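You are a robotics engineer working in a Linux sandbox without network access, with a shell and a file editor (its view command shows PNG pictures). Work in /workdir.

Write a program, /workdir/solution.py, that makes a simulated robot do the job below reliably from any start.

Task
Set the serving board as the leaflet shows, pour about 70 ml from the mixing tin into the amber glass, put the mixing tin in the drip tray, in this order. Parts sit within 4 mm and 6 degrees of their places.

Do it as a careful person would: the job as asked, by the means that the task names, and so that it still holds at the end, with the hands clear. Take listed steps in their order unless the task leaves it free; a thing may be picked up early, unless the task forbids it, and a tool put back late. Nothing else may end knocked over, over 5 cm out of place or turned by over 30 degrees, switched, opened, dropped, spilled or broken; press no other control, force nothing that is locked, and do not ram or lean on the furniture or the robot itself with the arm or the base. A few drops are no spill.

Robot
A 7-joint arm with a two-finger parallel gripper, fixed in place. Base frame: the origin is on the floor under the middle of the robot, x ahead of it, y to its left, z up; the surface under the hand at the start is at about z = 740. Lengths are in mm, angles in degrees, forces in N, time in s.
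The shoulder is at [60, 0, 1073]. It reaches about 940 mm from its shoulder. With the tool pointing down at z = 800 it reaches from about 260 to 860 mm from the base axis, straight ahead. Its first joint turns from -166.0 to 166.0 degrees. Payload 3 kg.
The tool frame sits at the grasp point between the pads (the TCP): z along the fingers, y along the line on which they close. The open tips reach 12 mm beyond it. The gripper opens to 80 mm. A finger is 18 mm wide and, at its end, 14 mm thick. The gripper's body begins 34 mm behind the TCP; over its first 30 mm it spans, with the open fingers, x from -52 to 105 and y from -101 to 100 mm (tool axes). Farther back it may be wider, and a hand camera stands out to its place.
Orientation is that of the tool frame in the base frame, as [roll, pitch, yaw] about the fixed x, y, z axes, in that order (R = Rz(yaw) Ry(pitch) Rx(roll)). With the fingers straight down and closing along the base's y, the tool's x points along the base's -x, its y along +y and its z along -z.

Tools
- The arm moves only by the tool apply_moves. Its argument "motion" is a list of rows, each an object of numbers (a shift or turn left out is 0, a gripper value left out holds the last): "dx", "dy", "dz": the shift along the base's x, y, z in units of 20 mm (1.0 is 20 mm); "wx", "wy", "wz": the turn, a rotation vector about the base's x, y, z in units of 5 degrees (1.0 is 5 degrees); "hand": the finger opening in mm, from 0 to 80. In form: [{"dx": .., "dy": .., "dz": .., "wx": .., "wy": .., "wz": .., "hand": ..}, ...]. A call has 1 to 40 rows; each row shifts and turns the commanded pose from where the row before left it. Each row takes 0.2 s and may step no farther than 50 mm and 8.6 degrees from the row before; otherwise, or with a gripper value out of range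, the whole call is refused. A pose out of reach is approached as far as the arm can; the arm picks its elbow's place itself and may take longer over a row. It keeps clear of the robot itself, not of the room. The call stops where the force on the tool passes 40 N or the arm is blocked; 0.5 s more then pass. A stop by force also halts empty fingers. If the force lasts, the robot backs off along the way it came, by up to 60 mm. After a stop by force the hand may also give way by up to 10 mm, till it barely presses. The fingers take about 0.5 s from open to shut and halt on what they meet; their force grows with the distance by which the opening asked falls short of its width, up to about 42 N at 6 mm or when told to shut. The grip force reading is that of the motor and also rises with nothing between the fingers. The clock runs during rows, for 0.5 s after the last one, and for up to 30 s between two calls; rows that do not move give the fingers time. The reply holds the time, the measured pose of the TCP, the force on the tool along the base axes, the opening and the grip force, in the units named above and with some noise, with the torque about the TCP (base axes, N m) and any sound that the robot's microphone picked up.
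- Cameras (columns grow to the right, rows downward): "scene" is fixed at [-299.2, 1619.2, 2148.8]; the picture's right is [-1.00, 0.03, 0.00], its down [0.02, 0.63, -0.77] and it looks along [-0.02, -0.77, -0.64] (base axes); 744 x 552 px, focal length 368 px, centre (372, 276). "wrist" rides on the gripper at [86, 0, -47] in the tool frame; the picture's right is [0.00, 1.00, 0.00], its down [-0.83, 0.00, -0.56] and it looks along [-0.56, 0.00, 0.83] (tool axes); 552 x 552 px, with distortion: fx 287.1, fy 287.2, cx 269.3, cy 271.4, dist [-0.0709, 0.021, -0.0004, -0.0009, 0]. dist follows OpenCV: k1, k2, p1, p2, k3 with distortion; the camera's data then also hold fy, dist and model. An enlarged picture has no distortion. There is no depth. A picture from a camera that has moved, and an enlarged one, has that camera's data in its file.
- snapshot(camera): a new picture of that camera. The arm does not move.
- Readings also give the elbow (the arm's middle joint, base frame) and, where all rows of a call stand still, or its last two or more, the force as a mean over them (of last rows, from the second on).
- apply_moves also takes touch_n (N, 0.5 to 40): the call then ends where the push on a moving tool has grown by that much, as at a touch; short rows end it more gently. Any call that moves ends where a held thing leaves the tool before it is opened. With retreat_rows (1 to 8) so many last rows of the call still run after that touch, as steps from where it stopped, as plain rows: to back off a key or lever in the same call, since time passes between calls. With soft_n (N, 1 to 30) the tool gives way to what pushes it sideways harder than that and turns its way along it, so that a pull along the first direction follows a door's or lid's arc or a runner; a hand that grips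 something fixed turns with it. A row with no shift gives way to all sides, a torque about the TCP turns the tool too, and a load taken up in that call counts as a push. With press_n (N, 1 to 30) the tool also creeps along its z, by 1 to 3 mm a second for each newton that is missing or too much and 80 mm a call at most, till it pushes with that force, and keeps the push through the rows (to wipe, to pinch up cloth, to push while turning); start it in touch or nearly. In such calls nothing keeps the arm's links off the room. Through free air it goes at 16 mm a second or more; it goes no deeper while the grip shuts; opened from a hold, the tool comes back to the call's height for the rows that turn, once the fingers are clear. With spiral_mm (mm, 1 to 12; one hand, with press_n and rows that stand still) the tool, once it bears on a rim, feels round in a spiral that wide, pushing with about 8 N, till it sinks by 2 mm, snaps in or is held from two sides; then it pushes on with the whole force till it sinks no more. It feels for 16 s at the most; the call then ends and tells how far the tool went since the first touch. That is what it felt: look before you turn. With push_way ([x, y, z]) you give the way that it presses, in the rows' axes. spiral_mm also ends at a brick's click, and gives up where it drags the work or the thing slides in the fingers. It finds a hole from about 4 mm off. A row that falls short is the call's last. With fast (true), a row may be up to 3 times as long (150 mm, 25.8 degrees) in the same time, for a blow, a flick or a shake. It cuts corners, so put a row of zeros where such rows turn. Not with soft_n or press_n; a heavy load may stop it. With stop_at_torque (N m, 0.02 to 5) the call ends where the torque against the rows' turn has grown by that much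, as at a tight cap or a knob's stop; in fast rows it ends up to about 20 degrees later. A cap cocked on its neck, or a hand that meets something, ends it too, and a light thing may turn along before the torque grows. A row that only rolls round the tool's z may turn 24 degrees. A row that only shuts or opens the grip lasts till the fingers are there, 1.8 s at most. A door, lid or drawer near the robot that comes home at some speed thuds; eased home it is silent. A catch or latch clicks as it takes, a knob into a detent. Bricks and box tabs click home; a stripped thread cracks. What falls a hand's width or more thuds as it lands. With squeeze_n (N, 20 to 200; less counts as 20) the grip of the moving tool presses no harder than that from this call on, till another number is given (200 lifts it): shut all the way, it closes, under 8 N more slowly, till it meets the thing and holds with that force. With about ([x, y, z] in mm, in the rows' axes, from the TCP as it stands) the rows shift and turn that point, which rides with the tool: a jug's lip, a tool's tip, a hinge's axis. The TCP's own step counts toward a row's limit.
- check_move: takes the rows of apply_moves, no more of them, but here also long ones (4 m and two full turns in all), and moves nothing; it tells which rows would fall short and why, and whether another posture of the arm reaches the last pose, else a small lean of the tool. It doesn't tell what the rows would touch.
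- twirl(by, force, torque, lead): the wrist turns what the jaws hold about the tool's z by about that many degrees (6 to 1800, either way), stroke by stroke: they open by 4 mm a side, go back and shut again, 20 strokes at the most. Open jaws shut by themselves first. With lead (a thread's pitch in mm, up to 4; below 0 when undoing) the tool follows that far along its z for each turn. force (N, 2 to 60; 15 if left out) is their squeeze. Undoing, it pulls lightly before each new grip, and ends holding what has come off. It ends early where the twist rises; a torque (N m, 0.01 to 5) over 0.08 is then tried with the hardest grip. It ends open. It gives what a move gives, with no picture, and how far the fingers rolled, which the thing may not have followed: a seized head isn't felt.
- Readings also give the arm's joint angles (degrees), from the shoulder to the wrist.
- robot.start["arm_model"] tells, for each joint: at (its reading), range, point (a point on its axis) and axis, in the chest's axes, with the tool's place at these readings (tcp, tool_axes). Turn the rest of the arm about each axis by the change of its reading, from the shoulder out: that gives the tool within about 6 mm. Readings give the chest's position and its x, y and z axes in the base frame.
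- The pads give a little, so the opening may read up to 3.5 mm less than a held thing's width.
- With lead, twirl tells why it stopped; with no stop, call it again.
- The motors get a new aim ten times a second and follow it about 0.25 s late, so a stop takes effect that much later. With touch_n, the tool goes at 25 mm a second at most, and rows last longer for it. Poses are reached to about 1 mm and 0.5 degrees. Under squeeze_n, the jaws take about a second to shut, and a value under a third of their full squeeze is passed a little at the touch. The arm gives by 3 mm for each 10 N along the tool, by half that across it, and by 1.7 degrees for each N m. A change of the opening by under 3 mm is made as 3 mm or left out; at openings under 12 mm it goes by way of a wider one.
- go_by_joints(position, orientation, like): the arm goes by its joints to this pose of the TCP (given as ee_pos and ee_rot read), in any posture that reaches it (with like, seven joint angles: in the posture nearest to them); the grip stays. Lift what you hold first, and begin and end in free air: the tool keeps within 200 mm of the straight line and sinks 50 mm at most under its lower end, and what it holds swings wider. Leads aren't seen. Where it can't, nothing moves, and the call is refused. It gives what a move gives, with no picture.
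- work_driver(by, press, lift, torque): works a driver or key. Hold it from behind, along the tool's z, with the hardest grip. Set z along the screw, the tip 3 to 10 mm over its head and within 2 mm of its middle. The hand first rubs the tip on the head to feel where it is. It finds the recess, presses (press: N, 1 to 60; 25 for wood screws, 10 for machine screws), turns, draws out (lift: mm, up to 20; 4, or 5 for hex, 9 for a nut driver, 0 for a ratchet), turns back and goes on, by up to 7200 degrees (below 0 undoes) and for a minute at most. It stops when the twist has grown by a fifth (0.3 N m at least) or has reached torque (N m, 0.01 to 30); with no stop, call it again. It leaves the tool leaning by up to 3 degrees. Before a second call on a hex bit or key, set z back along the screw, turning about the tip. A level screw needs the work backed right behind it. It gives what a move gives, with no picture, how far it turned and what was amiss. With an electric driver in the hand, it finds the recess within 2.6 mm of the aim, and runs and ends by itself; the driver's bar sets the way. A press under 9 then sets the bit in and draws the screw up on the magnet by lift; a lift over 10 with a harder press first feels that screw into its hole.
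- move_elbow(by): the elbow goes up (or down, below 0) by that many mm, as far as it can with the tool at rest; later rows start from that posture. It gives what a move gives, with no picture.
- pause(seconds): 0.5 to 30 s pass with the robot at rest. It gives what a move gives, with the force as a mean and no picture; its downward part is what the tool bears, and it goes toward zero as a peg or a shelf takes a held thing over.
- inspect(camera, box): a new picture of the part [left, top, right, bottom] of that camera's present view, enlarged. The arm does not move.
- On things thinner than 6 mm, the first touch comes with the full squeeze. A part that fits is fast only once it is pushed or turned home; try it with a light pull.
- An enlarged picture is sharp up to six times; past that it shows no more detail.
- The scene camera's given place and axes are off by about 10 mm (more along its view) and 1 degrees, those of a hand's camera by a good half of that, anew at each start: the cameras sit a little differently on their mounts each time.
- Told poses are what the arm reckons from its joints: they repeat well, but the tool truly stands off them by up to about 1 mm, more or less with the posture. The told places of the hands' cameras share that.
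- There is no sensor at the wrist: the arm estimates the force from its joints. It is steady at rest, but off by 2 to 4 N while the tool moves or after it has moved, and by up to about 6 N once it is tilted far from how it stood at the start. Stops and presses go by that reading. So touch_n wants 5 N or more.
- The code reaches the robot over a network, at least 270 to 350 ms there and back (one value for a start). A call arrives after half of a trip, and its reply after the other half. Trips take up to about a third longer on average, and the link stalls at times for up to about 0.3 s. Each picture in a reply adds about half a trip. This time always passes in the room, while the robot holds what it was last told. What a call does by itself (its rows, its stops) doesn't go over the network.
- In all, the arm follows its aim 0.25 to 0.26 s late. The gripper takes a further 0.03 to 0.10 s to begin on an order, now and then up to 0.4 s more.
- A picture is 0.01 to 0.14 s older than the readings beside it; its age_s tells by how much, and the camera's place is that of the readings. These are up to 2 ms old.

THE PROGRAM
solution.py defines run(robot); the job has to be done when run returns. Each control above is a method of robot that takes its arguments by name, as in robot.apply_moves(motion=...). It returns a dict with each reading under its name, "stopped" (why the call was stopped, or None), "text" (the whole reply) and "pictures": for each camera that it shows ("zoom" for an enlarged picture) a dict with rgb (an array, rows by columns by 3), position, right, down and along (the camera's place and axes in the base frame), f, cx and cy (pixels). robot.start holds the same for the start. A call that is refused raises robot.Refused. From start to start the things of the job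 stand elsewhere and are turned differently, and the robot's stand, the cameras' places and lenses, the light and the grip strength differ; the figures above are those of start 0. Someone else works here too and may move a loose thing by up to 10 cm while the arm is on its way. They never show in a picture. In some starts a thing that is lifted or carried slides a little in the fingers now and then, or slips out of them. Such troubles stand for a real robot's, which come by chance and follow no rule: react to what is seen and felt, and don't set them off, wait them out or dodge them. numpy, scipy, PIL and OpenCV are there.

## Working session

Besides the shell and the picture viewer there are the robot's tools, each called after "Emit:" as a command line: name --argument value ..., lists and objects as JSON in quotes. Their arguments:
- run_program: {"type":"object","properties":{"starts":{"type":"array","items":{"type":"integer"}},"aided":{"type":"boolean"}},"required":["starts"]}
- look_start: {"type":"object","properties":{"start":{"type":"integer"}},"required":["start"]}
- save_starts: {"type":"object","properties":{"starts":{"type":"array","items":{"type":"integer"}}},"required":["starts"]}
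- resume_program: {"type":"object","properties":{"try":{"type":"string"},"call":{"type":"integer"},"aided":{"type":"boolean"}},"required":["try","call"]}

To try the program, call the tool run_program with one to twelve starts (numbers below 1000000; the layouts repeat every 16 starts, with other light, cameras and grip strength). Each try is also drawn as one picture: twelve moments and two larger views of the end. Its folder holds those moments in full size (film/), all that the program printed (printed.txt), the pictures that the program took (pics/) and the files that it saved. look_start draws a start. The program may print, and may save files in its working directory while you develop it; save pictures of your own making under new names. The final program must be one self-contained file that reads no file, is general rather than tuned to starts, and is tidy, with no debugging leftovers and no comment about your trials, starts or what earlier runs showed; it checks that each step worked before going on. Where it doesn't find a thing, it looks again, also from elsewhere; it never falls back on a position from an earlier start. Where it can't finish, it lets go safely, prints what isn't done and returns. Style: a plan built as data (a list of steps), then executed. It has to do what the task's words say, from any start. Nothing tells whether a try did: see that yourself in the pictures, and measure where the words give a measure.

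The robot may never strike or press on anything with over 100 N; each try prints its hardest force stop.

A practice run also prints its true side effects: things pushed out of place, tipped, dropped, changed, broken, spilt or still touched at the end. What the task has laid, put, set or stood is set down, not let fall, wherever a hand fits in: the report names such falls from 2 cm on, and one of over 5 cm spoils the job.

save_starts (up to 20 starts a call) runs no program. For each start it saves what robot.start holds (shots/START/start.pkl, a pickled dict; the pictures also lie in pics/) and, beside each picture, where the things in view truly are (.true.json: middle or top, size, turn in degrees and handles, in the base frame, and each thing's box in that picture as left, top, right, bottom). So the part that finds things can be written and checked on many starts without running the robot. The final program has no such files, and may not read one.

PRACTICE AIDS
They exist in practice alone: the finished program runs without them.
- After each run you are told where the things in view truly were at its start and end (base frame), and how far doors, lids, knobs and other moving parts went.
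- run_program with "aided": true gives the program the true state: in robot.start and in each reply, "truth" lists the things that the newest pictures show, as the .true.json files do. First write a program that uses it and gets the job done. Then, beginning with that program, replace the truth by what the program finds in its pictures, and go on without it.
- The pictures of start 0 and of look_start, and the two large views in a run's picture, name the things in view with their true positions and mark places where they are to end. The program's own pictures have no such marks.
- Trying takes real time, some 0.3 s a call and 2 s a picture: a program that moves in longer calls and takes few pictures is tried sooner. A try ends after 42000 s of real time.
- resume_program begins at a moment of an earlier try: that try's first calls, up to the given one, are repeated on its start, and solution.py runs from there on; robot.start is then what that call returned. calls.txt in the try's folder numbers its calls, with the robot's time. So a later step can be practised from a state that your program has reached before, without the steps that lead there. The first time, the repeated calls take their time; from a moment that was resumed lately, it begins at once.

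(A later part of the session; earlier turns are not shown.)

```bash
cd /workdir; cat src/10_base.py src/20_arm.py
```

```text
"""Sets the serving board, pours a measure from the mixing tin and puts the tin in the drip tray.

Lengths are in mm, angles in degrees and volumes in ml, all in the robot's base frame.
"""
import contextlib
import copy
import itertools
from dataclasses import dataclass, replace

import cv2
import numpy as np
from scipy.optimize import brentq, least_squares
from scipy.spatial.transform import Rotation

# ---------------------------------------------------------------------------------------------
# The parts
# ---------------------------------------------------------------------------------------------

TABLE = 740.0
BOARD_SIZE, BOARD_HEIGHT, RECESS_DEPTH = (260.0, 105.0), 24.0, 12.0
RECESSES = {"end recess": ((-80.0, 10.0), 29.8),
            "middle recess": ((20.0, 10.0), 29.8),
            "small recess": ((93.0, 10.0), 22.9)}
LABEL_AT, LABEL_SIZE = (20.0, -37.5), (40.0, 14.0)
ICE_TRAY_SIZE, ICE_TRAY_HEIGHT = (125.0, 185.0), 9.0
DRIP_TRAY_SIZE, DRIP_TRAY_HEIGHT = (110.0, 110.0), 12.0
TRAY_FLOOR = 4.0
ICE, ICE_ROUNDING = 29.0, 2.5
# Round things are given by their radii and heights.
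GLASS, GLASS_BORE, GLASS_HEIGHT, GLASS_FLOOR = 28.9, 25.85, 140.0, 12.0
TIN, TIN_FOOT, TIN_HEIGHT = 27.9, 24.0, 125.0
TIN_BORE, TIN_FOOT_BORE, TIN_DEPTH = 26.8, 22.8, 123.0
LIME, LIME_HEIGHT = 26.0, 23.5
STRAINER, STRAINER_HEIGHT, STRAINER_BAND = 29.1, 45.0, 14.5
REST, REST_BORE, REST_HEIGHT = 30.7, 26.0, 38.7

UP = np.array([0.0, 0.0, 1.0])


class Trouble(Exception):
    """A step cannot be carried on as planned."""


class Missing(Trouble):
    """A thing is not where it was thought to be."""


def level(azimuth):
    """Level unit vectors toward the given azimuths."""
    a = np.radians(azimuth)
    return np.stack([np.cos(a), np.sin(a), np.zeros_like(a)], -1)


def azimuth_of(vector):
    vector = np.asarray(vector)
    return np.degrees(np.arctan2(vector[..., 1], vector[..., 0]))


def wrap(angle, period=360.0):
    return (angle + period / 2) % period - period / 2


def apart(a, b):
    """Level distance between two points."""
    return float(np.hypot(a[0] - b[0], a[1] - b[1]))


def at_height(point, z):
    return np.array([point[0], point[1], z], float)


def turned(yaw, tilt):
    """The axes of things that are turned by `yaw` and tilted that way by `tilt`."""
    yaw, tilt = np.broadcast_arrays(np.asarray(yaw, float), np.radians(tilt))
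    ahead, cos, sin = level(yaw), np.cos(tilt)[..., None], np.sin(tilt)[..., None]
    return np.stack([ahead * cos - UP * sin, level(yaw + 90), ahead * sin + UP * cos], -2)


@dataclass
class Thing:
    """Where a thing is: the middle of its top face or rim, its turn and its tilt."""
    top: np.ndarray
    yaw: float = 0.0
    tilt: float = 0.0
    score: float = 0.0

    @property
    def row(self):
        return np.r_[self.top, self.yaw, self.tilt]

    def points(self, offsets):
        """Points given in the thing's own axes."""
        return self.top + np.asarray(offsets, float) @ turned(self.yaw, self.tilt)
# ---------------------------------------------------------------------------------------------
# The arm
# ---------------------------------------------------------------------------------------------

TIP, PAD_HALF_WIDTH = 12.0, 9.0
TRAVEL_HEIGHT, SKEW = 1050.0, 16.0
CAMERA_AT, CAMERA_LEAN = np.array([85.6, 0.1, -46.7]), 34.2
CAMERA_AXES = Rotation.from_euler("zy", [90.0, -CAMERA_LEAN], degrees=True).as_matrix()
MAST, MAST_BERTH = np.array([-150.0, 180.0]), 150.0


def tool_axes(heading, lean, roll=0.0):
    """Tool frames. From pointing down with the camera toward `heading`, the tool leans that way
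    by `lean`, and then tips to one side, and a little forward, by `roll`."""
    heading, lean, roll = np.broadcast_arrays(heading, lean, roll)
    skew = SKEW * np.sign(roll.ravel())
    tipped = Rotation.from_euler("ZXZ", np.c_[heading.ravel() + skew, roll.ravel(), -skew], True)
    turns = tipped * Rotation.from_euler("Y", -lean.reshape(-1, 1), True)
    return turns.as_matrix().reshape(heading.shape + (3, 3)) * [1, -1, -1]


@dataclass
class Pose:
    point: np.ndarray
    heading: float
    lean: float
    roll: float = 0.0

    @property
    def axes(self):
        return tool_axes(self.heading, self.lean, self.roll)

    def shifted(self, by):
        return replace(self, point=self.point + by)

    def raised_to(self, z):
        return replace(self, point=at_height(self.point, z))


def columns_of(poses):
    return map(np.array, zip(*((p.point, p.heading, p.lean, p.roll) for p in poses)))


class Linkage:
    """The arm's joints, to tell beforehand how easily poses are reached."""

    def __init__(self, start):
        model = start["arm_model"]
        chest, turn = np.array(start["chest position"]), np.array(start["chest axes"])
        self.zero, self.range = np.array(model["at"]), np.array(model["range"])
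        self.points = chest + np.array(model["point"]) @ turn
        self.axes = np.array(model["axis"]) @ turn
        self.axes /= np.linalg.norm(self.axes, axis=1, keepdims=True)
        self.tcp = chest + np.array(model["tcp"]) @ turn
        self.tool = (np.array(model["tool_axes"]) @ turn).T
        self.shoulder = self.points[0]

    def bearing(self, point):
        return azimuth_of(point - self.shoulder)

    def unwound(self, point, heading):
        """The heading as a number on the stretch that the last joint can turn through."""
        middle = self.bearing(point) + 180 - self.range[6].mean()
        return middle + wrap(heading - middle)

    def forward(self, angles):
        turn, shift = np.tile(np.eye(3), (len(angles), 1, 1)), np.zeros((len(angles), 3))
        points, axes = [], []
        for point, axis, change in zip(self.points, self.axes, np.radians(angles - self.zero).T):
            points.append(turn @ point + shift)
            axes.append(turn @ axis)
            turn = turn @ Rotation.from_rotvec(change[:, None] * axis).as_matrix()
            shift = points[-1] - turn @ point
        return turn @ self.tcp + shift, turn @ self.tool, np.stack(points, 1), np.stack(axes, 1)

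    def at_reach(self, points, reach):
        """The points, brought to the given level distance from the shoulder."""
        outward = (points - self.shoulder) * [1, 1, 0]
        return points - outward + reach * level(azimuth_of(outward))

    def solve(self, points, headings, leans, rolls=0.0):
        """For each pose: the degrees left before a stop or a stretch, points of the forearm, and
        the joint angles."""
        bearing, near = self.bearing(points), self.at_reach(points, 550.0)
        angles = np.tile([0.0, 15.0, 0.0, 105.0, 0.0, 60.0, 0.0], (len(points), 1))
        angles[:, 0], angles[:, 6] = bearing, bearing + 180 - self.unwound(points, headings)
        for count in range(-2, 20):
            first, second = np.clip([count / 8, count / 6 - 1], 0, 1)
            goal = tool_axes(headings, first * leans, second * rolls)
            tcp, tool, joints, axes = self.forward(angles)
            twist = Rotation.from_matrix(goal @ tool.transpose(0, 2, 1)).as_rotvec()
            error = np.hstack([near + second * (points - near) - tcp, 300 * twist])
            jacobian = np.concatenate([np.cross(axes, tcp[:, None] - joints), 300 * axes], 2)
            jacobian[:, 2] *= 0.3
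            normal = jacobian.transpose(0, 2, 1) @ jacobian + 400 * np.eye(6)
            step = np.degrees(jacobian @ np.linalg.solve(normal, error[..., None]))[..., 0]
            step[:, 2] *= 0.3
            angles += step / np.maximum(1, abs(step).max(1, keepdims=True) / 25)
            angles[:, 3] = np.maximum(angles[:, 3], 33)
        shares = np.linspace(0, 1, 7)[:, None]
        forearm = joints[:, 4, None] + shares * (joints[:, 3] - joints[:, 4])[:, None]
        from_mast = np.linalg.norm(forearm[..., :2] - MAST, axis=2).min(1) - MAST_BERTH
        to_stops = np.minimum(angles - self.range[:, 0], self.range[:, 1] - angles).min(1)
        ease = np.min([to_stops, angles[:, 3] - 36, angles[:, 5], from_mast / 2], 0)
        return np.where(np.linalg.norm(error, axis=1) < 3, ease, -90), forearm, angles

    def ease(self, poses):
        """The least ease of reach among the poses."""
        return self.solve(*columns_of(poses))[0].min()


class Arm:
    """Moves the tool along straight, eased lines and keeps the latest readings."""

    def __init__(self, robot):
        self.robot, self.linkage, self.reading = robot, Linkage(robot.start), robot.start
        self.aim = self.measured()

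    def measured(self):
        turn = Rotation.from_euler("xyz", self.reading["ee_rot"], degrees=True)
        return np.array(self.reading["ee_pos"], float), turn.as_matrix()

    @property
    def pose(self):
        point, axes = self.aim
        roll = np.degrees(np.arcsin(np.clip(-axes[2, 1] / np.cos(np.radians(SKEW)), -1, 1)))
        heading = azimuth_of(axes[:, 1]) - azimuth_of(tool_axes(0.0, 0.0, roll)[:, 1])
        ahead, _, down = axes[:, 2] @ tool_axes(heading, 0.0, roll)
        return Pose(point, heading, np.degrees(np.arctan2(ahead, down)), roll)

    @property
    def point(self):
        return self.measured()[0]

    @property
    def opening(self):
        return self.reading["opening"]

    def line(self, start, goal, speed, spin):
        turn = self.linkage.unwound(goal.point, goal.heading)
        turn -= self.linkage.unwound(start.point, start.heading)
        way, tip, roll = goal.point - start.point, goal.lean - start.lean, goal.roll - start.roll
        seconds = max(np.linalg.norm(way) / speed, np.linalg.norm([turn, tip, roll]) / spin)
        count = max(1, int(np.ceil(seconds * 5 * np.pi / 2)))
        shares = (1 - np.cos(np.pi * np.arange(1, count + 1) / count)) / 2
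        return [Pose(start.point + s * way, start.heading + s * turn, start.lean + s * tip,
                     start.roll + s * roll) for s in shares]

    def follow(self, poses, **options):
        """Runs through the poses, one row each. Returns why it stopped early, or None."""
        for first in range(0, len(poses), 40):
            rows, (point, axes) = [], self.aim
            for pose in poses[first:first + 40]:
                turn = Rotation.from_matrix(pose.axes @ axes.T).as_rotvec(degrees=True)
                values = np.r_[(pose.point - point) / 20, turn / 5].tolist()
                rows.append(dict(zip(("dx", "dy", "dz", "wx", "wy", "wz"), values)))
                point, axes = pose.point, pose.axes
            self.reading = self.robot.apply_moves(motion=rows, **options)
            self.aim = point, axes
            if self.reading["stopped"] or np.linalg.norm(self.point - point) > 5:
                self.aim = self.measured()
                return self.reading["stopped"] or "the arm fell short"
        return None

    def path(self, stops, speed, spin):
        return [pose for leg in zip(stops, stops[1:]) for pose in self.line(*leg, speed, spin)]

    def move(self, *goals, speed=230.0, spin=40.0):
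        """Moves through free air, by way of each of the goals."""
        stopped = self.follow(self.path([self.pose, *goals], speed, spin))
        if stopped:
            raise Trouble(f"a move ended early ({stopped})")

    def route(self, start, goal):
        """Stops for going up, across and down to the goal, so that the hand turns where it has
        room to. Gives the ease of reach along them too."""
        start, end = (p.raised_to(max(TRAVEL_HEIGHT, p.point[2])) for p in (start, goal))
        wanted = min(12.0, self.linkage.ease([start, end]) - 3)
        routes = [[]]
        for reach in (600.0, 520.0):
            first, last = (replace(p, point=self.linkage.at_reach(p.point, reach))
                           for p in (start, end))
            upright = [replace(p, lean=min(start.lean, goal.lean, key=abs)) for p in (first, last)]
            routes += [[first, last], [*upright, last], [first, *upright]]
        eases = []
        for stops in routes:
            eases.append(self.linkage.ease(self.path([start, *stops, end], 400.0, 70.0)))
            if eases[-1] >= wanted:
                break
        return [start, *routes[int(np.argmax(eases))], end, goal], max(eases)

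    def travel(self, goal, **pace):
        """Goes over everything to the goal."""
        self.move(*self.route(self.pose, goal)[0][:-1], **pace)
        self.right_elbow()
        if goal.point[2] < TRAVEL_HEIGHT:
            self.move(goal, **pace)

    def right_elbow(self):
        """Brings the elbow back up where it has strayed to the side."""
        (ease,), _, (angles,) = self.linkage.solve(*columns_of([self.pose]))
        if ease > 0 and abs(self.reading["joint angles"][2] - angles[2]) > 20:
            point, axes = self.aim
            turn = Rotation.from_matrix(axes).as_euler("xyz", degrees=True)
            with contextlib.suppress(self.robot.Refused):
                self.reading = self.robot.go_by_joints(position=point.tolist(), like=angles.tolist(),
                                                       orientation=turn.tolist())

    def settle(self, goal):
        """Takes out what the arm lags behind its aim."""
        self.move(goal)
        for _ in range(2):
            miss = goal.point - self.point
            if np.hypot(*miss[:2]) < 0.35:
                break
            self.follow([self.pose.shifted(miss)])

    def feel_to(self, goal, step=4.0):
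        """Goes straight to the goal's point. Tells whether it touched something on the way."""
        here, way = self.pose, goal.point - self.pose.point
        shares = np.linspace(0, 1, 2 + int(np.linalg.norm(way) / step))[1:]
        return self.follow([here.shifted(s * way) for s in shares], touch_n=6.0) is not None

    def feel_down(self, z, step=4.0):
        return self.feel_to(self.pose.raised_to(z), step)

    def press_down(self, force, spiral, seconds=1.0):
        rows = [{"dz": 0.0}] * int(seconds * 5)
        self.reading = self.robot.apply_moves(motion=rows, press_n=force, spiral_mm=spiral,
                                              push_way=[0.0, 0.0, -1.0])
        self.aim = self.measured()

    def grip(self, opening, **options):
        self.reading = self.robot.apply_moves(motion=[{"hand": float(opening)}], **options)

    def pinch(self, opening):
        """Shuts the fingers on a soft thing, a little further each time, till they press it."""
        for asked in opening - 0.6 * np.arange(4):
            self.grip(asked + 5)
            self.grip(asked)
            self.wait(0.5)
            if self.reading["gripper_force"] > 1.5:
                break

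    def wait(self, seconds):
        self.reading = self.robot.pause(seconds=seconds)
```

```bash
cd /workdir; cat src/30_room.py
```

```text
# ---------------------------------------------------------------------------------------------
# Room for the hand
# ---------------------------------------------------------------------------------------------

def box_skin(xs, ys, zs, pitch=14.0):
    """Points over the surface of a box."""
    ticks = [np.linspace(a, b, int(np.ceil((b - a) / pitch)) + 1) for a, b in (xs, ys, zs)]
    grid = np.stack(np.meshgrid(*ticks), -1).reshape(-1, 3)
    return grid[((grid == grid.min(0)) | (grid == grid.max(0))).any(1)]


HAND_SKIN = np.vstack([box_skin((-22, 22), (-103, 103), (-60, -34)),
                       box_skin((-27, 27), (-104, 104), (-111, -70), 28.0),
                       box_skin((-53, -30), (-17, 17), (-84, -47)),
                       box_skin((79, 108), (-14, 14), (-85, -52)),
                       box_skin((30, 79), (-6, 6), (-98, -72), 26.0),
                       box_skin((-38, 38), (-90, -44), (-150, -113), 26.0)])


def finger_skin(opening):
    half = opening / 2
    one = np.vstack([box_skin((-9, 9), (half, half + 15), (-6, TIP), 9.0),
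                     box_skin((-11, 11), (half + 10, half + 27), (-34, -18))])
    return np.vstack([one, one * [1, -1, 1]])


def hand_bodies(opening):
    """The parts of the hand that its camera sees, as convex bodies."""
    half = opening / 2
    pad = box_skin((-10, 10), (half - 1, half + 16), (-7, TIP + 1))
    link = np.vstack([box_skin((-10, 10), (half + 6, half + 18), (-8, 4)),
                      box_skin((-12, 12), (half + 14, half + 34), (-36, -30))])
    root = box_skin((-12, 12), (half + 2, half + 30), (-36, -26))
    fingers = [part * [1, side, 1] for part in (pad, link, root) for side in (1, -1)]
    return fingers + [box_skin((-22, 22), (-104, 104), (-60, -33), 60.0)]


class HeightMap:
    """How high the table is built over, on a level grid."""
    CELL, HALF = 2.0, 620.0

    def __init__(self, middle):
        self.corner, self.size = np.array(middle[:2]) - self.HALF, int(2 * self.HALF / self.CELL)
        self.heights = np.zeros((self.size, self.size), np.float32)

    def cells(self, points):
        cells = np.rint((np.asarray(points)[..., :2] - self.corner) / self.CELL)
        return np.clip(cells, 0, self.size - 1).astype(np.int32)

    def points(self):
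        x, y = np.meshgrid(*(start + self.CELL * np.arange(self.size) for start in self.corner))
        return np.stack([x, y, np.full_like(x, TABLE)], -1)

    def covered(self, outline):
        mask = np.zeros(self.heights.shape, np.uint8)
        return cv2.fillConvexPoly(mask, cv2.convexHull(self.cells(outline)), 1) > 0

    def distance_to(self, mask):
        return cv2.distanceTransform((~mask).astype(np.uint8), cv2.DIST_L2, 5) * self.CELL

    def build(self, mask, z):
        self.heights = np.where(mask, np.maximum(self.heights, z), self.heights)

    def clearance(self, points):
        """The distance from each point to the nearest thing on the table; below zero inside."""
        cells = self.cells(points)
        index, nearest = cells[..., 1] * self.size + cells[..., 0], np.float32(200.0)
        z = points[..., 2].astype(np.float32)
        for top in np.unique(self.heights)[1:]:
            built = self.heights >= top
            beside, above = (self.distance_to(built) - self.distance_to(~built)).flat[index], z - top
            outside = np.hypot(np.maximum(beside, 0), np.maximum(above, 0))
            nearest = np.minimum(nearest, outside + np.minimum(np.maximum(beside, above), 0))
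        return nearest


def rate_poses(linkage, room, poses, opening, load=np.zeros((0, 3))):
    """Rates poses that are come to from above, by free room and by ease of reach.

    The rating is below zero where a pose is unfit. `load` holds points of a thing in the hand.
    """
    points, *angles = columns_of(poses)
    ease, forearm, _ = linkage.solve(points, *angles)
    lifted = np.c_[points[:, :2], np.maximum(points[:, 2], TRAVEL_HEIGHT)]
    ease = np.minimum(ease, linkage.solve(lifted, *angles[:2])[0])
    axes = tool_axes(*angles).transpose(0, 2, 1)
    skin = points[:, None] + np.vstack([HAND_SKIN, load, finger_skin(opening)]) @ axes
    wrist = points[:, None] + np.outer([-140, -180, -220, -260], UP) @ axes
    radii = np.r_[np.zeros(skin.shape[1]), np.full(4, 50.0), np.full(7, 80.0)]
    free = (room.clearance(np.concatenate([skin, wrist, forearm], 1)) - radii).min(1)
    free = np.minimum(free, skin[:, :len(HAND_SKIN), 2].min(1) - TABLE - DRIP_TRAY_HEIGHT)
    rating = np.minimum(free - 2, 1.5 * (ease - 2))
    return np.minimum(rating, 14) + 0.15 * np.clip(rating - 14, 0, 40)
```

```bash
cd /workdir; cat src/40_view.py src/50_find.py src/55_liquid.py
```

```text
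# ---------------------------------------------------------------------------------------------
# Pictures
# ---------------------------------------------------------------------------------------------

class View:
    """A picture from the hand's camera, freed of distortion.

    `hiding` holds the corners of convex bodies that ride with the hand and block the view.
    """

    def __init__(self, picture, hiding, mount):
        told = np.array([[picture["f"], 0, picture["cx"] - 0.5],
                         [0, picture.get("fy", picture["f"]), picture["cy"] - 0.5], [0, 0, 1]])
        self.f, self.centre, self.rgb = float(picture["f"]), told[:2, 2], picture["rgb"]
        if "dist" in picture:
            ideal = told.copy()
            ideal[1, 1] = self.f
            maps = cv2.initUndistortRectifyMap(told, np.array(picture["dist"]), None, ideal,
                                               self.rgb.shape[1::-1], cv2.CV_32FC1)
            self.rgb = cv2.remap(self.rgb, *maps, cv2.INTER_CUBIC, None, cv2.BORDER_REPLICATE)
        axes = np.array([picture["right"], picture["down"], picture["along"]]).T
        self.told = np.array(picture["position"], float), Rotation.from_matrix(axes).as_matrix()
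        self.hiding, self.fields = hiding, {}
        self.logs = np.log(self.rgb.astype(np.float32) + 12)
        soft = cv2.GaussianBlur(self.logs, (0, 0), 1.0)
        self.hue = soft[..., :2] - soft[..., 1:]
        self.remount(mount)

    def placed(self, mount):
        """The camera's place and axes, if it sits off its told place by this shift and turn."""
        eye, axes = self.told
        return eye + axes @ mount[:3], axes @ Rotation.from_rotvec(mount[3:], True).as_matrix()

    def remount(self, mount):
        self.mount, (self.eye, self.axes) = mount, self.placed(mount)
        clear = np.zeros(self.rgb.shape[:2], np.uint8)
        clear[3:-3, 3:-3] = 1
        for corners in self.hiding:
            cv2.fillConvexPoly(clear, cv2.convexHull(self.pixels(corners).astype(np.int32)), 0)
        self.clear = cv2.erode(clear, np.ones((5, 5), np.uint8)).astype(np.float32)

    def hidden_by(self, bodies):
        view = copy.copy(self)
        view.hiding = bodies
        view.remount(self.mount)
        return view

    def local(self, points):
        return (points - self.eye).astype(np.float32) @ self.axes.astype(np.float32)

    def pixels(self, points):
        local = self.local(points)
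        return local[..., :2] * (self.f / np.maximum(local[..., 2:], 5)) + self.centre

    def rays(self, pixels):
        return np.c_[(pixels - self.centre) / self.f, np.ones(len(pixels))]

    @staticmethod
    def sample(layer, pixels):
        """What a layer of the picture holds at these pixels, and zero outside it."""
        flat = pixels.reshape(-1, 2).astype(np.float32)
        rows = np.resize(flat, (len(flat) // 1024 + 1, 1024, 2))
        values = cv2.remap(layer, rows, None, cv2.INTER_LINEAR).reshape(-1, *layer.shape[2:])
        return values[:len(flat)].reshape(pixels.shape[:-1] + layer.shape[2:])

    def edges(self, blur):
        """How plainly an edge runs through each pixel, as a vector at twice its normal's angle."""
        blur = max(0.8, 2 ** (round(2 * np.log2(blur)) / 2))
        if blur not in self.fields:
            soft = cv2.GaussianBlur(self.logs, (0, 0), max(0.6, 0.4 * blur))
            gy, gx = np.gradient(soft, axis=(0, 1))
            tensor = np.stack([gx * gx - gy * gy, 2 * gx * gy, gx * gx + gy * gy], -1).sum(2)
            tensor = cv2.GaussianBlur(tensor, (0, 0), 0.8 * blur)
            energy = tensor[..., 2]
            usual = 2 * np.percentile(energy, 25) + 0.2 * cv2.GaussianBlur(energy, (0, 0), 2 * blur)
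            self.fields[blur] = tensor[..., :2] / (0.8 * energy + usual + 1e-7)[..., None]
        return self.fields[blur]

    def edge_along(self, points, tangents, blur):
        """How well edges run along the tangents, within `blur` mm, and whether the points show."""
        local, way = self.local(points), tangents @ self.axes.astype(np.float32)
        blur = blur * self.f / np.linalg.norm(local[len(local) // 2, 0])
        slope = local[..., :2] / np.maximum(local[..., 2:], 5)
        pixels, way = slope * self.f + self.centre, way[..., :2] - slope * way[..., 2:]
        field = self.sample(self.edges(blur), pixels)
        dx, dy = way[..., 0], way[..., 1]
        along = (field[..., 0] * (dy * dy - dx * dx) - field[..., 1] * 2 * dx * dy)
        return along / (dx * dx + dy * dy + 1e-9), self.sample(self.clear, pixels)

    def like(self, points, hue):
        """How like the given hue the picture is at the points, and whether they show."""
        if hue not in self.fields:
            middle, spread = np.array(hue, np.float32).reshape(2, 2)
            like = 1 / (1 + (((self.hue - middle) / spread) ** 2).sum(2) ** 2)
            burnt_out = (self.rgb[..., 1] > 248) & (middle[1] > 0.3)
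            self.fields[hue] = np.maximum(like, np.float32(0.7) * burnt_out)
        pixels = self.pixels(points)
        return self.sample(self.fields[hue], pixels), self.sample(self.clear, pixels)


# The edges of a wide open pad that the camera sees: both ends, and the way out of the pad.
PAD_EDGES = np.array([[(7.8, 42.5, 10.65), (7.8, 47.5, 10.65), (0, 0, 1)],
                      [(7.8, 49.7, 7.6), (7.8, 49.7, -3.4), (0, 1, 0)],
                      [(6.0, 47.9, -5.35), (-6.0, 47.9, -5.35), (0, 1, 0)],
                      [(-7.9, 46.5, -5.35), (-7.9, 41.5, -5.35), (-1, 0, 0)]])


def shift_by_pads(views, mount):
    """The camera's shift at which the dark pads lie where they belong."""
    grey = cv2.GaussianBlur(np.mean([view.logs.mean(2) for view in views], 0), (0, 0), 0.8)
    first, last, out = np.vstack([PAD_EDGES, PAD_EDGES * [1, -1, 1]]).transpose(1, 0, 2)
    pairs = np.linspace(first, last, 6) + np.multiply.outer([-0.3, 0.3], out[None])
    pairs = (pairs.reshape(2, -1, 3) - CAMERA_AT) @ CAMERA_AXES
    shift, turn = mount[:3], Rotation.from_rotvec(mount[3:], degrees=True).as_matrix()
    for step in (0.4, 0.05):
        shifts = shift + step * np.array(list(itertools.product(range(-9, 10), repeat=3)))
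        local = (pairs[:, None] - shifts[:, None]) @ turn
        dark, light = View.sample(grey, local[..., :2] / local[..., 2:] * views[0].f + views[0].centre)
        shift = shifts[(light - dark).sum(1).argmax()]
    return shift


def fit_mount(views):
    """How the camera sits off its told place, from the marks that the views have in common and
    from the open fingers."""
    sift, marks = cv2.SIFT_create(2000, contrastThreshold=0.02, enable_precise_upscale=True), []
    for view in views:
        grey = cv2.cvtColor(view.rgb, cv2.COLOR_RGB2GRAY)
        spots, looks = sift.detectAndCompute(grey, view.clear.astype(np.uint8))
        if len(spots) > 20:
            marks.append((view, view.rays(np.array([spot.pt for spot in spots])), looks))
    pairs = []
    for (one, rays, looks), (other, other_rays, other_looks) in itertools.combinations(marks, 2):
        same = np.array([(best.queryIdx, best.trainIdx)
                         for best, rival in cv2.BFMatcher().knnMatch(looks, other_looks, k=2)
                         if best.distance < 0.75 * rival.distance])
        if len(same) >= 10:
            pairs.append((one, other, rays[same[:, 0]], other_rays[same[:, 1]]))
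    if len(pairs) < 4:
        raise Trouble("the pictures have too little in common to set the camera by")

    def misses(mount):
        result = []
        for one, other, rays, other_rays in pairs:
            (eye, axes), (other_eye, other_axes) = one.placed(mount), other.placed(mount)
            lines = np.cross(other_eye - eye, other_rays @ other_axes.T) @ axes
            other_lines = np.cross(other_eye - eye, rays @ axes.T) @ other_axes
            slope = np.linalg.norm(np.c_[lines[:, :2], other_lines[:, :2]], axis=1)
            result.append(one.f * (lines * rays).sum(1) / slope)
        return np.concatenate(result)

    mount = np.zeros(6)
    for scale in (4.0, 1.5, 0.5):
        mount = least_squares(misses, mount, loss="cauchy", f_scale=scale).x
    for _ in range(2):
        mount[:3] = shift_by_pads(views, mount)
        mount[3:] = least_squares(lambda turn: misses(np.r_[mount[:3], turn]), mount[3:],
                                  loss="cauchy", f_scale=0.5).x
    return mount

# ---------------------------------------------------------------------------------------------
# Finding things
# ---------------------------------------------------------------------------------------------

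def circle(radius, z=0.0, count=24, weight=1.0, at=(0.0, 0.0)):
    """A line of a thing: rows of a point, the tangent there, and the weight it has."""
    around = (np.arange(count) + 0.618 * radius) * 360.0 / count
    return np.c_[radius * level(around) + [*at, z], level(around + 90), np.full(count, weight)]


def rectangle(size, z=0.0, count=6, weight=1.0, at=(0.0, 0.0), share=0.8):
    sides, along = [], share * np.linspace(-1, 1, count)[:, None]
    for azimuth in (0.0, 90.0, 180.0, 270.0):
        points = (level(azimuth) + along * level(azimuth + 90)) * [*size, 0] / 2 + [*at, z]
        sides.append(np.c_[points, np.tile([*level(azimuth + 90), weight], (count, 1))])
    return np.vstack(sides)


def cube_edges(side, middle):
    around = np.vstack([rectangle((side, side), z, 3, share=0.7) for z in (-side / 2, side / 2)])
    edges = np.vstack([around, around[around[:, 3] ** 2 > 0.5][:, [2, 1, 0, 5, 4, 3, 6]]])
    return edges + [0, 0, middle, 0, 0, 0, 0]


def patch(inner, outer, z=0.0):
    """Spots where a thing shows its hue, and spots around it where it does not."""
    return np.vstack([circle(inner / 2, z, 4), circle(inner, z, 6), circle(outer, z, 8, -0.5)])


def prism(*lines):
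    return np.vstack(lines)[:, :3]


def block(size, height):
    return prism(*(rectangle(size, z, 2, share=1) for z in (0, -height)))


def weighed(views, poses, marks, read):
    """The weighted mean of what `read` finds at the marks, for each of a thing's poses.

    A pose is a row of x, y, z, yaw and tilt. Marks that do not show count a little against it.
    """
    result, weights = [], marks[:, 6].astype(np.float32)
    whole = np.maximum(weights, 0)
    for part in np.array_split(poses, len(poses) * len(marks) // 200000 + 1):
        axes = turned(part[:, 3], part[:, 4]).astype(np.float32)
        points = part[:, None, :3].astype(np.float32) + marks[:, :3].astype(np.float32) @ axes
        tangents = marks[:, 3:6].astype(np.float32) @ axes
        found, shown = 0, 0
        for view in views:
            values, clear = read(view, points, tangents)
            found, shown = found + (values * clear) @ weights, shown + clear @ whole
        result.append(found / (0.8 * shown + 0.2 * len(views) * whole.sum()))
    return np.concatenate(result)


@dataclass
class Kind:
    """What a kind of thing looks like, in its own axes from the middle of its top.

    `body` holds points of its hull. `period` is the turn after which it looks the same again,
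    `toppled` the height of its top and its tilt when it lies on its side, `sure` the score that
    it has at least in a close look, and `lifted` more lines that show when it is in the hand.
    """
    height: float
    body: np.ndarray
    lines: tuple
    spots: np.ndarray
    hue: tuple
    period: float = 0.0
    toppled: tuple = ()
    sure: float = 0.75
    lifted: tuple = ()
    shortlist = 1500

    def middle(self, thing):
        return thing.points([0.0, 0.0, -self.height / 2])

    @property
    def radius(self):
        return np.linalg.norm(self.body[:, :2], axis=1).max()

    def edges_at(self, view, points, tangents, blur):
        return view.edge_along(points, tangents, blur)

    def line_score(self, views, poses, blur, rough=False):
        marks = self.lines[0][::2] if rough else np.vstack(self.lines)
        return weighed(views, poses, marks, lambda *where: self.edges_at(*where, blur))

    def hue_score(self, views, poses):
        return 0.4 * weighed(views, poses, self.spots, lambda view, at, _: view.like(at, self.hue))


class ClearCube(Kind):
    """A clear cube with rounded edges, known by its outline and by the calm around that."""
    shortlist = 20000

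    def edges_at(self, view, points, tangents, blur):
        normals = np.cross(tangents, points - view.eye.astype(np.float32))
        normals /= np.linalg.norm(normals, axis=-1, keepdims=True)
        facing = (normals * (points - points.mean(-2, keepdims=True))).sum(-1)
        normals *= np.sign(facing)[..., None]
        on, clear = view.edge_along(points + ICE_ROUNDING * normals, tangents, blur)
        beyond = view.edge_along(points + (ICE_ROUNDING + 2.5 * blur) * normals, tangents, blur)[0]
        return 1.5 * on - abs(beyond), clear * (abs(facing) > ICE / 2 - ICE_ROUNDING)


def glass(hue):
    return Kind(GLASS_HEIGHT, prism(circle(GLASS), circle(GLASS, -GLASS_HEIGHT)),
                (circle(GLASS), circle(GLASS_BORE)), patch(18, 75, -50), hue,
                lifted=(circle(GLASS, -GLASS_HEIGHT),))


def tray(size, height, hue, period):
    lines = (rectangle(size, -1, 8), rectangle(np.subtract(size, 9), -3, 8, 0.3))
    spots = patch(0.4 * min(size), 0.75 * max(size))
    return Kind(height, block(size, height), lines, spots, hue, period, sure=1.15)


# Hues are log(red / green) and log(green / blue), followed by the spread of each.
TABLE_HUE, GREY = (-0.13, 0.17, 0.08, 0.13), (0.0, 0.01, 0.08, 0.11)
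HOLLOW = Kind(BOARD_HEIGHT, None, (circle(RECESSES["end recess"][1]),), patch(20, 90),
              (0.19, 0.16, 0.1, 0.12))
ICE_FROM_ABOVE = Kind(ICE, None, (rectangle((ICE, ICE), -ICE_ROUNDING, 8, share=0.75),),
                      patch(9, 50), GREY, 90.0)
KINDS = {
    "board": Kind(BOARD_HEIGHT, block(BOARD_SIZE, BOARD_HEIGHT),
                  (np.vstack([circle(radius, at=at) for at, radius in RECESSES.values()]),
                   rectangle(BOARD_SIZE, count=8), rectangle(LABEL_SIZE, count=3, at=LABEL_AT)),
                  np.vstack([rectangle((26, 5), count=2, at=LABEL_AT),
                             rectangle((64, 26), count=2, weight=-0.5, at=LABEL_AT)]),
                  (0.2, 0.7, 0.3, 0.4), 360.0),
    "drip tray": tray(DRIP_TRAY_SIZE, DRIP_TRAY_HEIGHT, (0.9, 0.06, 0.4, 0.25), 90.0),
    "ice tray": tray(ICE_TRAY_SIZE, ICE_TRAY_HEIGHT, GREY, 180.0),
    "amber glass": glass((0.33, 0.8, 0.25, 0.4)),
    "soda glass": glass((-0.07, 0.11, 0.1, 0.12)),
    "mixing tin": Kind(TIN_HEIGHT, prism(*(circle(TIN + s * (TIN_FOOT - TIN), -s * TIN_HEIGHT)
                                           for s in np.linspace(0, 1, 12))),
                       (circle(TIN), circle(TIN_BORE)), patch(18, 75, -10), (0.03, 0.1, 0.07, 0.2)),
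    "lime": Kind(LIME_HEIGHT, prism(circle(LIME), circle(0.7 * LIME, -LIME_HEIGHT)),
                 (circle(LIME, count=36),), patch(19, 38), (-0.03, 0.45, 0.09, 0.25)),
    "strainer rest": Kind(REST_HEIGHT, prism(circle(REST), circle(REST + 3, -REST_HEIGHT)),
                          (circle(REST), circle(REST_BORE)), patch(14, 52, -6), GREY),
    "strainer": Kind(STRAINER_HEIGHT, prism(circle(STRAINER), circle(STRAINER, -STRAINER_BAND),
                                            circle(4.7, -STRAINER_HEIGHT)),
                     (circle(STRAINER), circle(26.2), circle(23.3, -3.0),
                      circle(STRAINER, -STRAINER_BAND, weight=0.4)),
                     patch(14, 48, -6), GREY, toppled=(31.7, 51.5), sure=1.0),
    "ice block": ClearCube(ICE, block((ICE, ICE), ICE),
                           (cube_edges(ICE - 2 * ICE_ROUNDING, -ICE / 2),), patch(9, 50), GREY, 90.0),
}


def kind_of(name):
    return KINDS[name.rstrip(" 0123456789")]


def spread(poses, *offsets):
    """Each pose with every mix of the offsets to x, y, z, yaw and tilt."""
    mixes = np.stack(np.meshgrid(*offsets, indexing="ij"), -1).reshape(-1, 5)
    return (np.reshape(poses, (-1, 1, 5)) + mixes).reshape(-1, 5)


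def distinct(poses, scores, count, gap):
    """The best poses that lie at least `gap` apart."""
    chosen, scores = [], scores.copy()
    while len(chosen) < count and len(scores) and scores.max() > -np.inf:
        chosen.append(poses[scores.argmax()])
        scores[np.hypot(*(poses[:, :2] - chosen[-1][:2]).T) < gap] = -np.inf
    return chosen


def refine(views, kind, pose, blurs=(2.0, 1.0), rise=False, turn=True):
    """Shifts and turns a pose till the thing's lines lie best on the pictures' edges."""
    lever = np.radians(np.linalg.norm(kind.lines[0][:, :2], axis=1).max())
    turns, tilts = bool(turn and (kind.period or pose[4])), bool(turn and pose[4])
    free = np.array([1, 1, rise or tilts, turns / lever, tilts / lever])
    for blur in blurs:
        for step in (blur, blur / 2, blur / 4):
            for _ in range(4):
                near = spread(pose, *([0, -step * f, step * f] if f else [0] for f in free))
                scores = kind.line_score(views, near, blur)
                pose = near[scores.argmax()]
                if scores.argmax() == 0:
                    break
    score = scores.max() + kind.hue_score(views, pose[None])[0]
    return Thing(pose[:3], wrap(pose[3]), pose[4], float(score))


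def candidates(views, kind, floor, count=5, blurs=(2.0, 1.0)):
    """The likeliest places of a thing that rests on one of the floor points, best first."""
    things = []
    for height, tilt in [(kind.height, 0.0), kind.toppled][:1 + bool(kind.toppled)]:
        poses = np.c_[floor + height * UP, np.zeros((len(floor), 2))]
        hues, period = kind.hue_score(views, poses), 360.0 if tilt else kind.period
        if period:
            keep = np.argsort(-hues)[:kind.shortlist]
            yaws = np.arange(0, period, 15.0 if tilt else 6.0)
            poses, hues = spread(poses[keep], 0, 0, 0, yaws, tilt), np.repeat(hues[keep], len(yaws))
        scores = kind.line_score(views, poses, blurs[0], rough=True) + hues
        starts = distinct(poses, scores, count, 7 * blurs[0])
        things += [refine(views, kind, pose, blurs) for pose in starts]
    things.sort(key=lambda thing: -thing.score)
    return [thing for rank, thing in enumerate(things)
            if all(apart(thing.top, better.top) > 10 for better in things[:rank])]


def find_board(views, floor):
    """The board, by trying each round hollow as one of its large recesses."""
    kind, poses = KINDS["board"], []
    yaws = np.arange(0, 360, 2.0)
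    for hollow in candidates(views, HOLLOW, floor, 8):
        for name in ("end recess", "middle recess"):
            tops = hollow.top - np.r_[RECESSES[name][0], 0] @ turned(yaws, 0.0)
            poses.append(np.c_[tops, yaws, 0 * yaws])
    poses = np.vstack(poses)
    scores = kind.line_score(views, poses, 2.0) + kind.hue_score(views, poses)
    return refine(views, kind, poses[scores.argmax()])


def table_points(middle, radius, pitch=3.0):
    ticks = np.arange(-radius, radius + pitch, pitch)
    offsets = np.stack(np.meshgrid(ticks, ticks, 0.0), -1).reshape(-1, 3)
    return at_height(middle, TABLE) + offsets[np.linalg.norm(offsets, axis=1) <= radius]


# ---------------------------------------------------------------------------------------------
# The liquid in the tin
# ---------------------------------------------------------------------------------------------

def tin_bore(depth):
    return TIN_BORE + (TIN_FOOT_BORE - TIN_BORE) * depth / TIN_DEPTH


def volume_below(depth):
    top, foot = tin_bore(depth), TIN_FOOT_BORE
    return np.pi / 3 * (TIN_DEPTH - depth) * (top * top + top * foot + foot * foot) / 1000


def volume_kept(tilt):
    """What the tin can hold when it is tilted this far."""
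    depths = np.linspace(0, TIN_DEPTH, 400)
    radii = tin_bore(depths)
    chord = np.clip((TIN_BORE - depths / np.tan(np.radians(tilt))) / radii, -1, 1)
    areas = radii ** 2 * (np.arccos(chord) - chord * np.sqrt(1 - chord ** 2))
    return areas.mean() * TIN_DEPTH / 1000


def tilt_keeping(volume):
    return brentq(lambda tilt: volume_kept(tilt) - np.clip(volume, 2.0, 225.0), 1.0, 90.0)


def volume_seen(view, tin):
    """What the tin holds, from the size of the liquid's yellow surface as seen through the mouth."""
    tin = refine([view], KINDS["mixing tin"], tin.row, (1.0, 0.5, 0.25), rise=True, turn=False)
    yellow = cv2.GaussianBlur(view.logs[..., :2].mean(2) - view.logs[..., 2], (0, 0), 1.0)
    depths, aside, scores = np.arange(20.0, TIN_DEPTH, 0.5), np.arange(-5.0, 5.1, 0.5), []
    offsets, ring = spread(np.zeros(5), aside, aside, 0, 0, 0)[:, None, :3], circle(1.0, count=48)
    for depth in depths:
        points = tin.points([0, 0, -depth]) + offsets + tin_bore(depth) * ring[:, :3]
        share = (tin.top[2] - view.eye[2]) / (points[..., 2:] - view.eye[2])
        at_mouth = view.eye + share * (points - view.eye) - tin.top
        edge, shown = view.edge_along(points, ring[:, 3:6], 0.35)
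        shown = shown * (np.linalg.norm(at_mouth, axis=-1) < TIN_BORE - 0.7)
        inside, outside = (view.sample(yellow, view.pixels(points + way * ring[:, :3]))
                           for way in (-0.6, 0.6))
        found = ((edge + np.clip((inside - outside) / 0.15, -1, 1)) * shown).sum(1)
        scores.append((found / (0.7 * shown.sum(1) + 0.3 * len(ring))).max())
    if max(scores) < 0.8:
        raise Missing("the level in the tin cannot be seen")
    return volume_below(depths[np.argmax(scores)])
```

```bash
cd /workdir; cat src/60_scene.py
```

```text
# ---------------------------------------------------------------------------------------------
# Keeping track of the table
# ---------------------------------------------------------------------------------------------

# Places of the camera round the board: outward, leftward, turn and lean of the hand.
SURVEY = ((40, 230, 90, 10), (-150, 240, 125, 15), (-180, 0, 180, 5), (-20, 0, 180, 20),
          (-150, -240, 235, 15), (40, -230, 270, 10), (110, 0, 350, 30))
SWEEPS = ((-20.0, 25.0, 70.0), (95.0, 48.0, 2.0, -45.0, -90.0, -135.0))
FLOORS = {"board": BOARD_HEIGHT, "drip tray": TRAY_FLOOR, "ice tray": TRAY_FLOOR}
LOOSE = ("soda glass", "amber glass", "mixing tin", "lime", "strainer", "strainer rest")
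CLOSE, HELD = (1.0, 0.5), 0.45


@dataclass
class Hold:
    """How a thing sits in the hand: the hand's lean when the thing is upright, and the way from
    the TCP to the thing's top then (ahead, left, up). In a makeshift hold, which only serves to
    shift the thing, it is turned and tilted by `lie` at that lean."""
    name: str
    lean: float
    offset: np.ndarray
    lie: tuple = (0.0, 0.0)

    @property
    def makeshift(self):
        return any(self.lie)

    @property
    def sideways(self):
        return self.lean > 58

    def frame(self, axes):
        """The thing's axes as columns, for the given axes of the tool."""
        return axes @ tool_axes(0.0, self.lean).T

    def pose_for(self, top, heading, tilt=0.0, roll=0.0):
        pose = Pose(top, heading, self.lean - tilt, roll)
        return pose.shifted(-self.frame(pose.axes) @ self.offset)

    @property
    def load(self):
        body = Thing(self.offset, *self.lie).points(kind_of(self.name).body)
        return body @ tool_axes(0.0, self.lean)


class Scene:
    """What stands where, kept up to date by looking."""

    def __init__(self, arm):
        self.arm, self.lens = arm, arm.robot.start["pictures"]["wrist"]
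        self.mount, self.sweep_views, self.surveys, self.fresh = np.zeros(6), [], 0, False
        self.things, self.hold, self.placed, self.doubts = {}, None, {}, []
        self.ice_left, self.clutter, self.table = 6, None, None

    def __getitem__(self, name):
        if name not in self.things:
            raise Missing(f"the {name} has not been found")
        return self.things[name]

    def held(self):
        point, axes = self.arm.measured()
        frame = self.hold.frame(axes)
        ahead, _, up = turned(*self.hold.lie) @ frame.T
        top, tilt = point + frame @ self.hold.offset, np.degrees(np.arccos(min(up[2], 1)))
        return Thing(top, azimuth_of(ahead)) if tilt < 3 else Thing(top, azimuth_of(up), tilt)

    def floor(self, middle, radius, pitch=3.0):
        """Points that a thing may rest on."""
        points = table_points(middle, radius, pitch)
        for name in FLOORS.keys() & self.things.keys():
            points[self.within(name, points), 2] += FLOORS[name]
        for at, _ in RECESSES.values():
            off = (points - self["board"].points([*at, 0]))[:, :2]
            points[np.hypot(*off.T) < 6, 2] -= RECESS_DEPTH
        return points

    def within(self, name, points):
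        local = (points - self[name].top) @ turned(self[name].yaw, 0.0).T
        return (abs(local) < KINDS[name].body.max(0))[..., :2].all(-1)

    def hull(self, name):
        return self[name].points(kind_of(name).body)

    def room(self, *without):
        """The height map of all but the named things."""
        room = copy.copy(self.clutter)
        for name in self.things.keys() - without:
            body = self.hull(name)
            room.build(room.covered(body), np.ceil(body[:, 2].max() / 2) * 2)
        return room

    def free_spots(self, *without):
        room = self.room(*without)
        inland = room.distance_to(~self.table | (room.heights > 0)) > 45
        return room.points()[::12, ::12][inland[::12, ::12]]

    def picture(self, at=None, size=None, of_held=False):
        """A new picture; enlarged to span `size` round the point `at`, if that is given."""
        point, axes = self.arm.measured()
        hiding = [point + body @ axes.T for body in hand_bodies(self.arm.opening)]
        if self.hold and not of_held:
            hiding.append(point + self.hold.load @ axes.T)
        if at is None:
            reply = self.arm.robot.snapshot(camera="wrist")
            return View(reply["pictures"]["wrist"], hiding, self.mount)
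        x, y, z = ((at - point) @ axes - CAMERA_AT) @ CAMERA_AXES
        scale, whole = self.lens["f"] / max(z, 20.0), len(self.lens["rgb"])
        half = np.clip(scale * size / 2, whole / 12, whole / 2)
        middle = np.clip(np.array([self.lens["cx"] + scale * x, self.lens["cy"] + scale * y]),
                         half, whole - half)
        box = [int(value) for value in (*(middle - half), *(middle + half))]
        reply = self.arm.robot.inspect(camera="wrist", box=box)
        return View(reply["pictures"]["zoom"], hiding, self.mount)

    def sweep(self):
        """Looks round for the board."""
        linkage, boards = self.arm.linkage, []
        for bearings in SWEEPS:
            here = linkage.bearing(self.arm.point)
            for bearing in min(bearings, bearings[::-1], key=lambda way: abs(way[0] - here)):
                point = at_height(linkage.shoulder + 420 * level(bearing), 1230.0)
                self.arm.travel(Pose(point, bearing + 180, 5.0))
                view, floor = self.picture(), table_points(linkage.shoulder, 950.0, 4.0)
                shown = view.sample(view.clear, view.pixels(floor)) > 0
                boards.append(find_board([view], floor[shown]))
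                self.sweep_views.append(view)
            best = max(boards, key=lambda board: board.score)
            if best.score > 0.65:
                return best
        raise Missing("the board is nowhere to be seen")

    def survey(self):
        """Looks at the table from all sides, each time from other places, and finds everything."""
        linkage, views, closer = self.arm.linkage, [], []
        ice_tray = self.things.get("ice tray") if self.ice_left else None
        board = self.things.pop("board", None) or self.sweep()
        bearing = linkage.bearing(board.top)
        middle = linkage.at_reach(board.top, min(620.0, apart(board.top, linkage.shoulder)))
        middle += min(self.surveys, 1) * 40 * level(bearing + 140 * self.surveys)
        self.surveys += 1
        for outward, leftward, turn, lean in SURVEY:
            eye = middle + outward * level(bearing) + leftward * level(bearing + 90)
            pose = Pose(at_height(eye, 1200.0), bearing + turn, lean)
            pose = pose.shifted(-pose.axes @ CAMERA_AT)
            if linkage.ease([pose]) > 2:
                self.arm.travel(pose)
                views.append(self.picture())
                if ice_tray:
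                    closer.append(self.picture(ice_tray.top, 440.0))
        if not self.mount.any():
            self.mount = fit_mount(views)
        for view in views + self.sweep_views:
            view.remount(self.mount)
        self.identify(views, closer, board)
        self.map_clutter(views + self.sweep_views)
        self.sweep_views, self.fresh = [], True

    def identify(self, views, closer, board):
        board = max(find_board(views, table_points(board.top, 250.0)),
                    refine(views, KINDS["board"], board.row), key=lambda thing: thing.score)
        if board.score < (0.65 if self.placed else 0.85):
            raise Missing("the board is not where it seemed to be")
        self.things = {"board": board}
        for name in ("drip tray", "ice tray"):
            found = candidates(views, KINDS[name], table_points(board.top, 480.0))[0]
            if found.score > 0.85:
                self.things[name] = found
        for name, step in self.placed.items():
            self.things[name] = step.goal(self)
        floor = self.floor(board.top, 480.0)
        claims = [(name, thing) for name in LOOSE if name not in self.placed
                  for thing in candidates(views, KINDS[name], floor, 6) if thing.score > 0.7]
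        if self.ice_left:
            floor = self.floor(self["ice tray"].top, min(190.0 + 120 * len(self.doubts), 430.0), 3.5)
            blocks = candidates(closer or views, KINDS["ice block"], floor, 20)
            claims += [(f"ice block {number}", block) for block in blocks if block.score > 0.42
                       for number in range(self.ice_left)]
        for name, thing in sorted(claims, key=self.merit, reverse=True):
            if name not in self.things and not self.overlaps(name, thing):
                self.things[name] = thing

    def merit(self, claim):
        """A find counts for less where a close look has failed, and the strainer's plain rest
        for less than the strainer, whose rim it passes for."""
        name, thing = claim
        failed = sum(kind is kind_of(name) and apart(top, thing.top) < 15
                     for kind, top in self.doubts)
        return thing.score - 0.2 * failed - 0.07 * (name == "strainer rest")

    def overlaps(self, name, thing):
        kind = kind_of(name)
        return any(apart(kind.middle(thing), kind_of(other).middle(self[other]))
                   < 0.7 * (kind.radius + kind_of(other).radius)
                   for other in self.things.keys() - FLOORS.keys())

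    def map_clutter(self, views):
        """Maps what else hides the table. The wider a thing is, the taller it is taken to be."""
        clutter = self.clutter = HeightMap(self["board"].top)
        floor = clutter.points()
        likes, clears = np.swapaxes([view.like(floor, TABLE_HUE) for view in views], 0, 1)
        bare = cv2.GaussianBlur((likes * clears).sum(0) / (clears.sum(0) + 0.1), (0, 0), 1.2)
        _, regions, sizes, _ = cv2.connectedComponentsWithStats((bare > 0.5).astype(np.uint8))
        self.table = clutter.covered(floor[regions == 1 + sizes[1:, cv2.CC_STAT_AREA].argmax()])
        unknown = clutter.distance_to(self.room().heights > 0) > 10
        inside = clutter.distance_to(~(self.table & unknown & (bare < 0.22)))
        for width, margin, height in ((6.0, 6.0, 36.0), (36.0, 60.0, 80.0), (60.0, 10.0, 170.0)):
            clutter.build(clutter.distance_to(inside > width) <= margin, TABLE + height)

    def examine(self, name):
        """Looks closely for a loose thing at and about its place."""
        kind, thought = kind_of(name), self[name]
        view = self.picture(thought.top, 125.0)
        found = candidates([view], kind, self.floor(kind.middle(thought), 26.0, 1.5), 3, CLOSE)[0]
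        if found.score < kind.sure:
            self.doubts.append((kind, thought.top))
            raise Missing(f"the {name} is not where it was")
        self.things[name] = found
        return found

    def confirm(self, name, view, rise=False):
        """Makes sure that a thing is within a few mm of its place, and tells just where."""
        if name in FLOORS:
            hulls = [self.hull(other) for other in self.things.keys() - FLOORS.keys()]
            view = view.hidden_by(view.hiding + hulls)
        found = refine([view], kind_of(name), self[name].row, (2.0, *CLOSE), rise)
        if found.score < kind_of(name).sure - 0.2:
            raise Missing(f"the {name} is not where it should be")
        return found

    def check_neighbours(self):
        """Makes sure that the tall things under the hand have not been moved."""
        if self.fresh:
            self.fresh = False
            return
        view = self.picture()
        for name in self.things.keys() - self.placed.keys():
            kind, thing = kind_of(name), self[name]
            shown = view.sample(view.clear, view.pixels(thing.points(kind.lines[0][:, :3])))
            if (kind.height > 100 and apart(thing.top, self.arm.point) < 260 and shown.mean() > 0.8
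                    and refine([view], kind, thing.row).score < 0.7):
                raise Missing(f"the {name} seems to have been moved")

    def check_hold(self):
        """Sees whether the held thing has slid or swung. Tells whether it was seen at all."""
        hold, (point, axes) = self.hold, self.arm.measured()
        view, kind = self.picture(self.held().top, 130.0, of_held=True), kind_of(hold.name)
        kind = replace(kind, lines=kind.lines + kind.lifted)

        def best(changes, blur):
            frames = axes @ tool_axes(0.0, hold.lean + changes[:, 3]).transpose(0, 2, 1)
            tops = point + np.einsum("nij,nj->ni", frames, hold.offset + changes[:, :3])
            tilts = np.degrees(np.arccos(np.minimum(frames[:, 2, 2], 1)))
            scores = kind.line_score([view], np.c_[tops, azimuth_of(frames[..., 2]), tilts], blur)
            return scores.max(), changes[scores.argmax()]

        nearby = np.arange(-1.0, 1.1, 0.25)
        found = best(spread(np.zeros(5), range(-6, 7), 0, range(-30, 5), range(-12, 13, 2), 0), 1.0)
        stayed, moved = (best(spread(change, nearby, 0, nearby, nearby, 0), 0.5)
                         for change in (np.zeros(5), found[1]))
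        if moved[0] > max(stayed[0] + 0.15, HELD):
            hold.offset, hold.lean = hold.offset + moved[1][:3], hold.lean + moved[1][3]
        return max(stayed[0], moved[0]) > HELD
```

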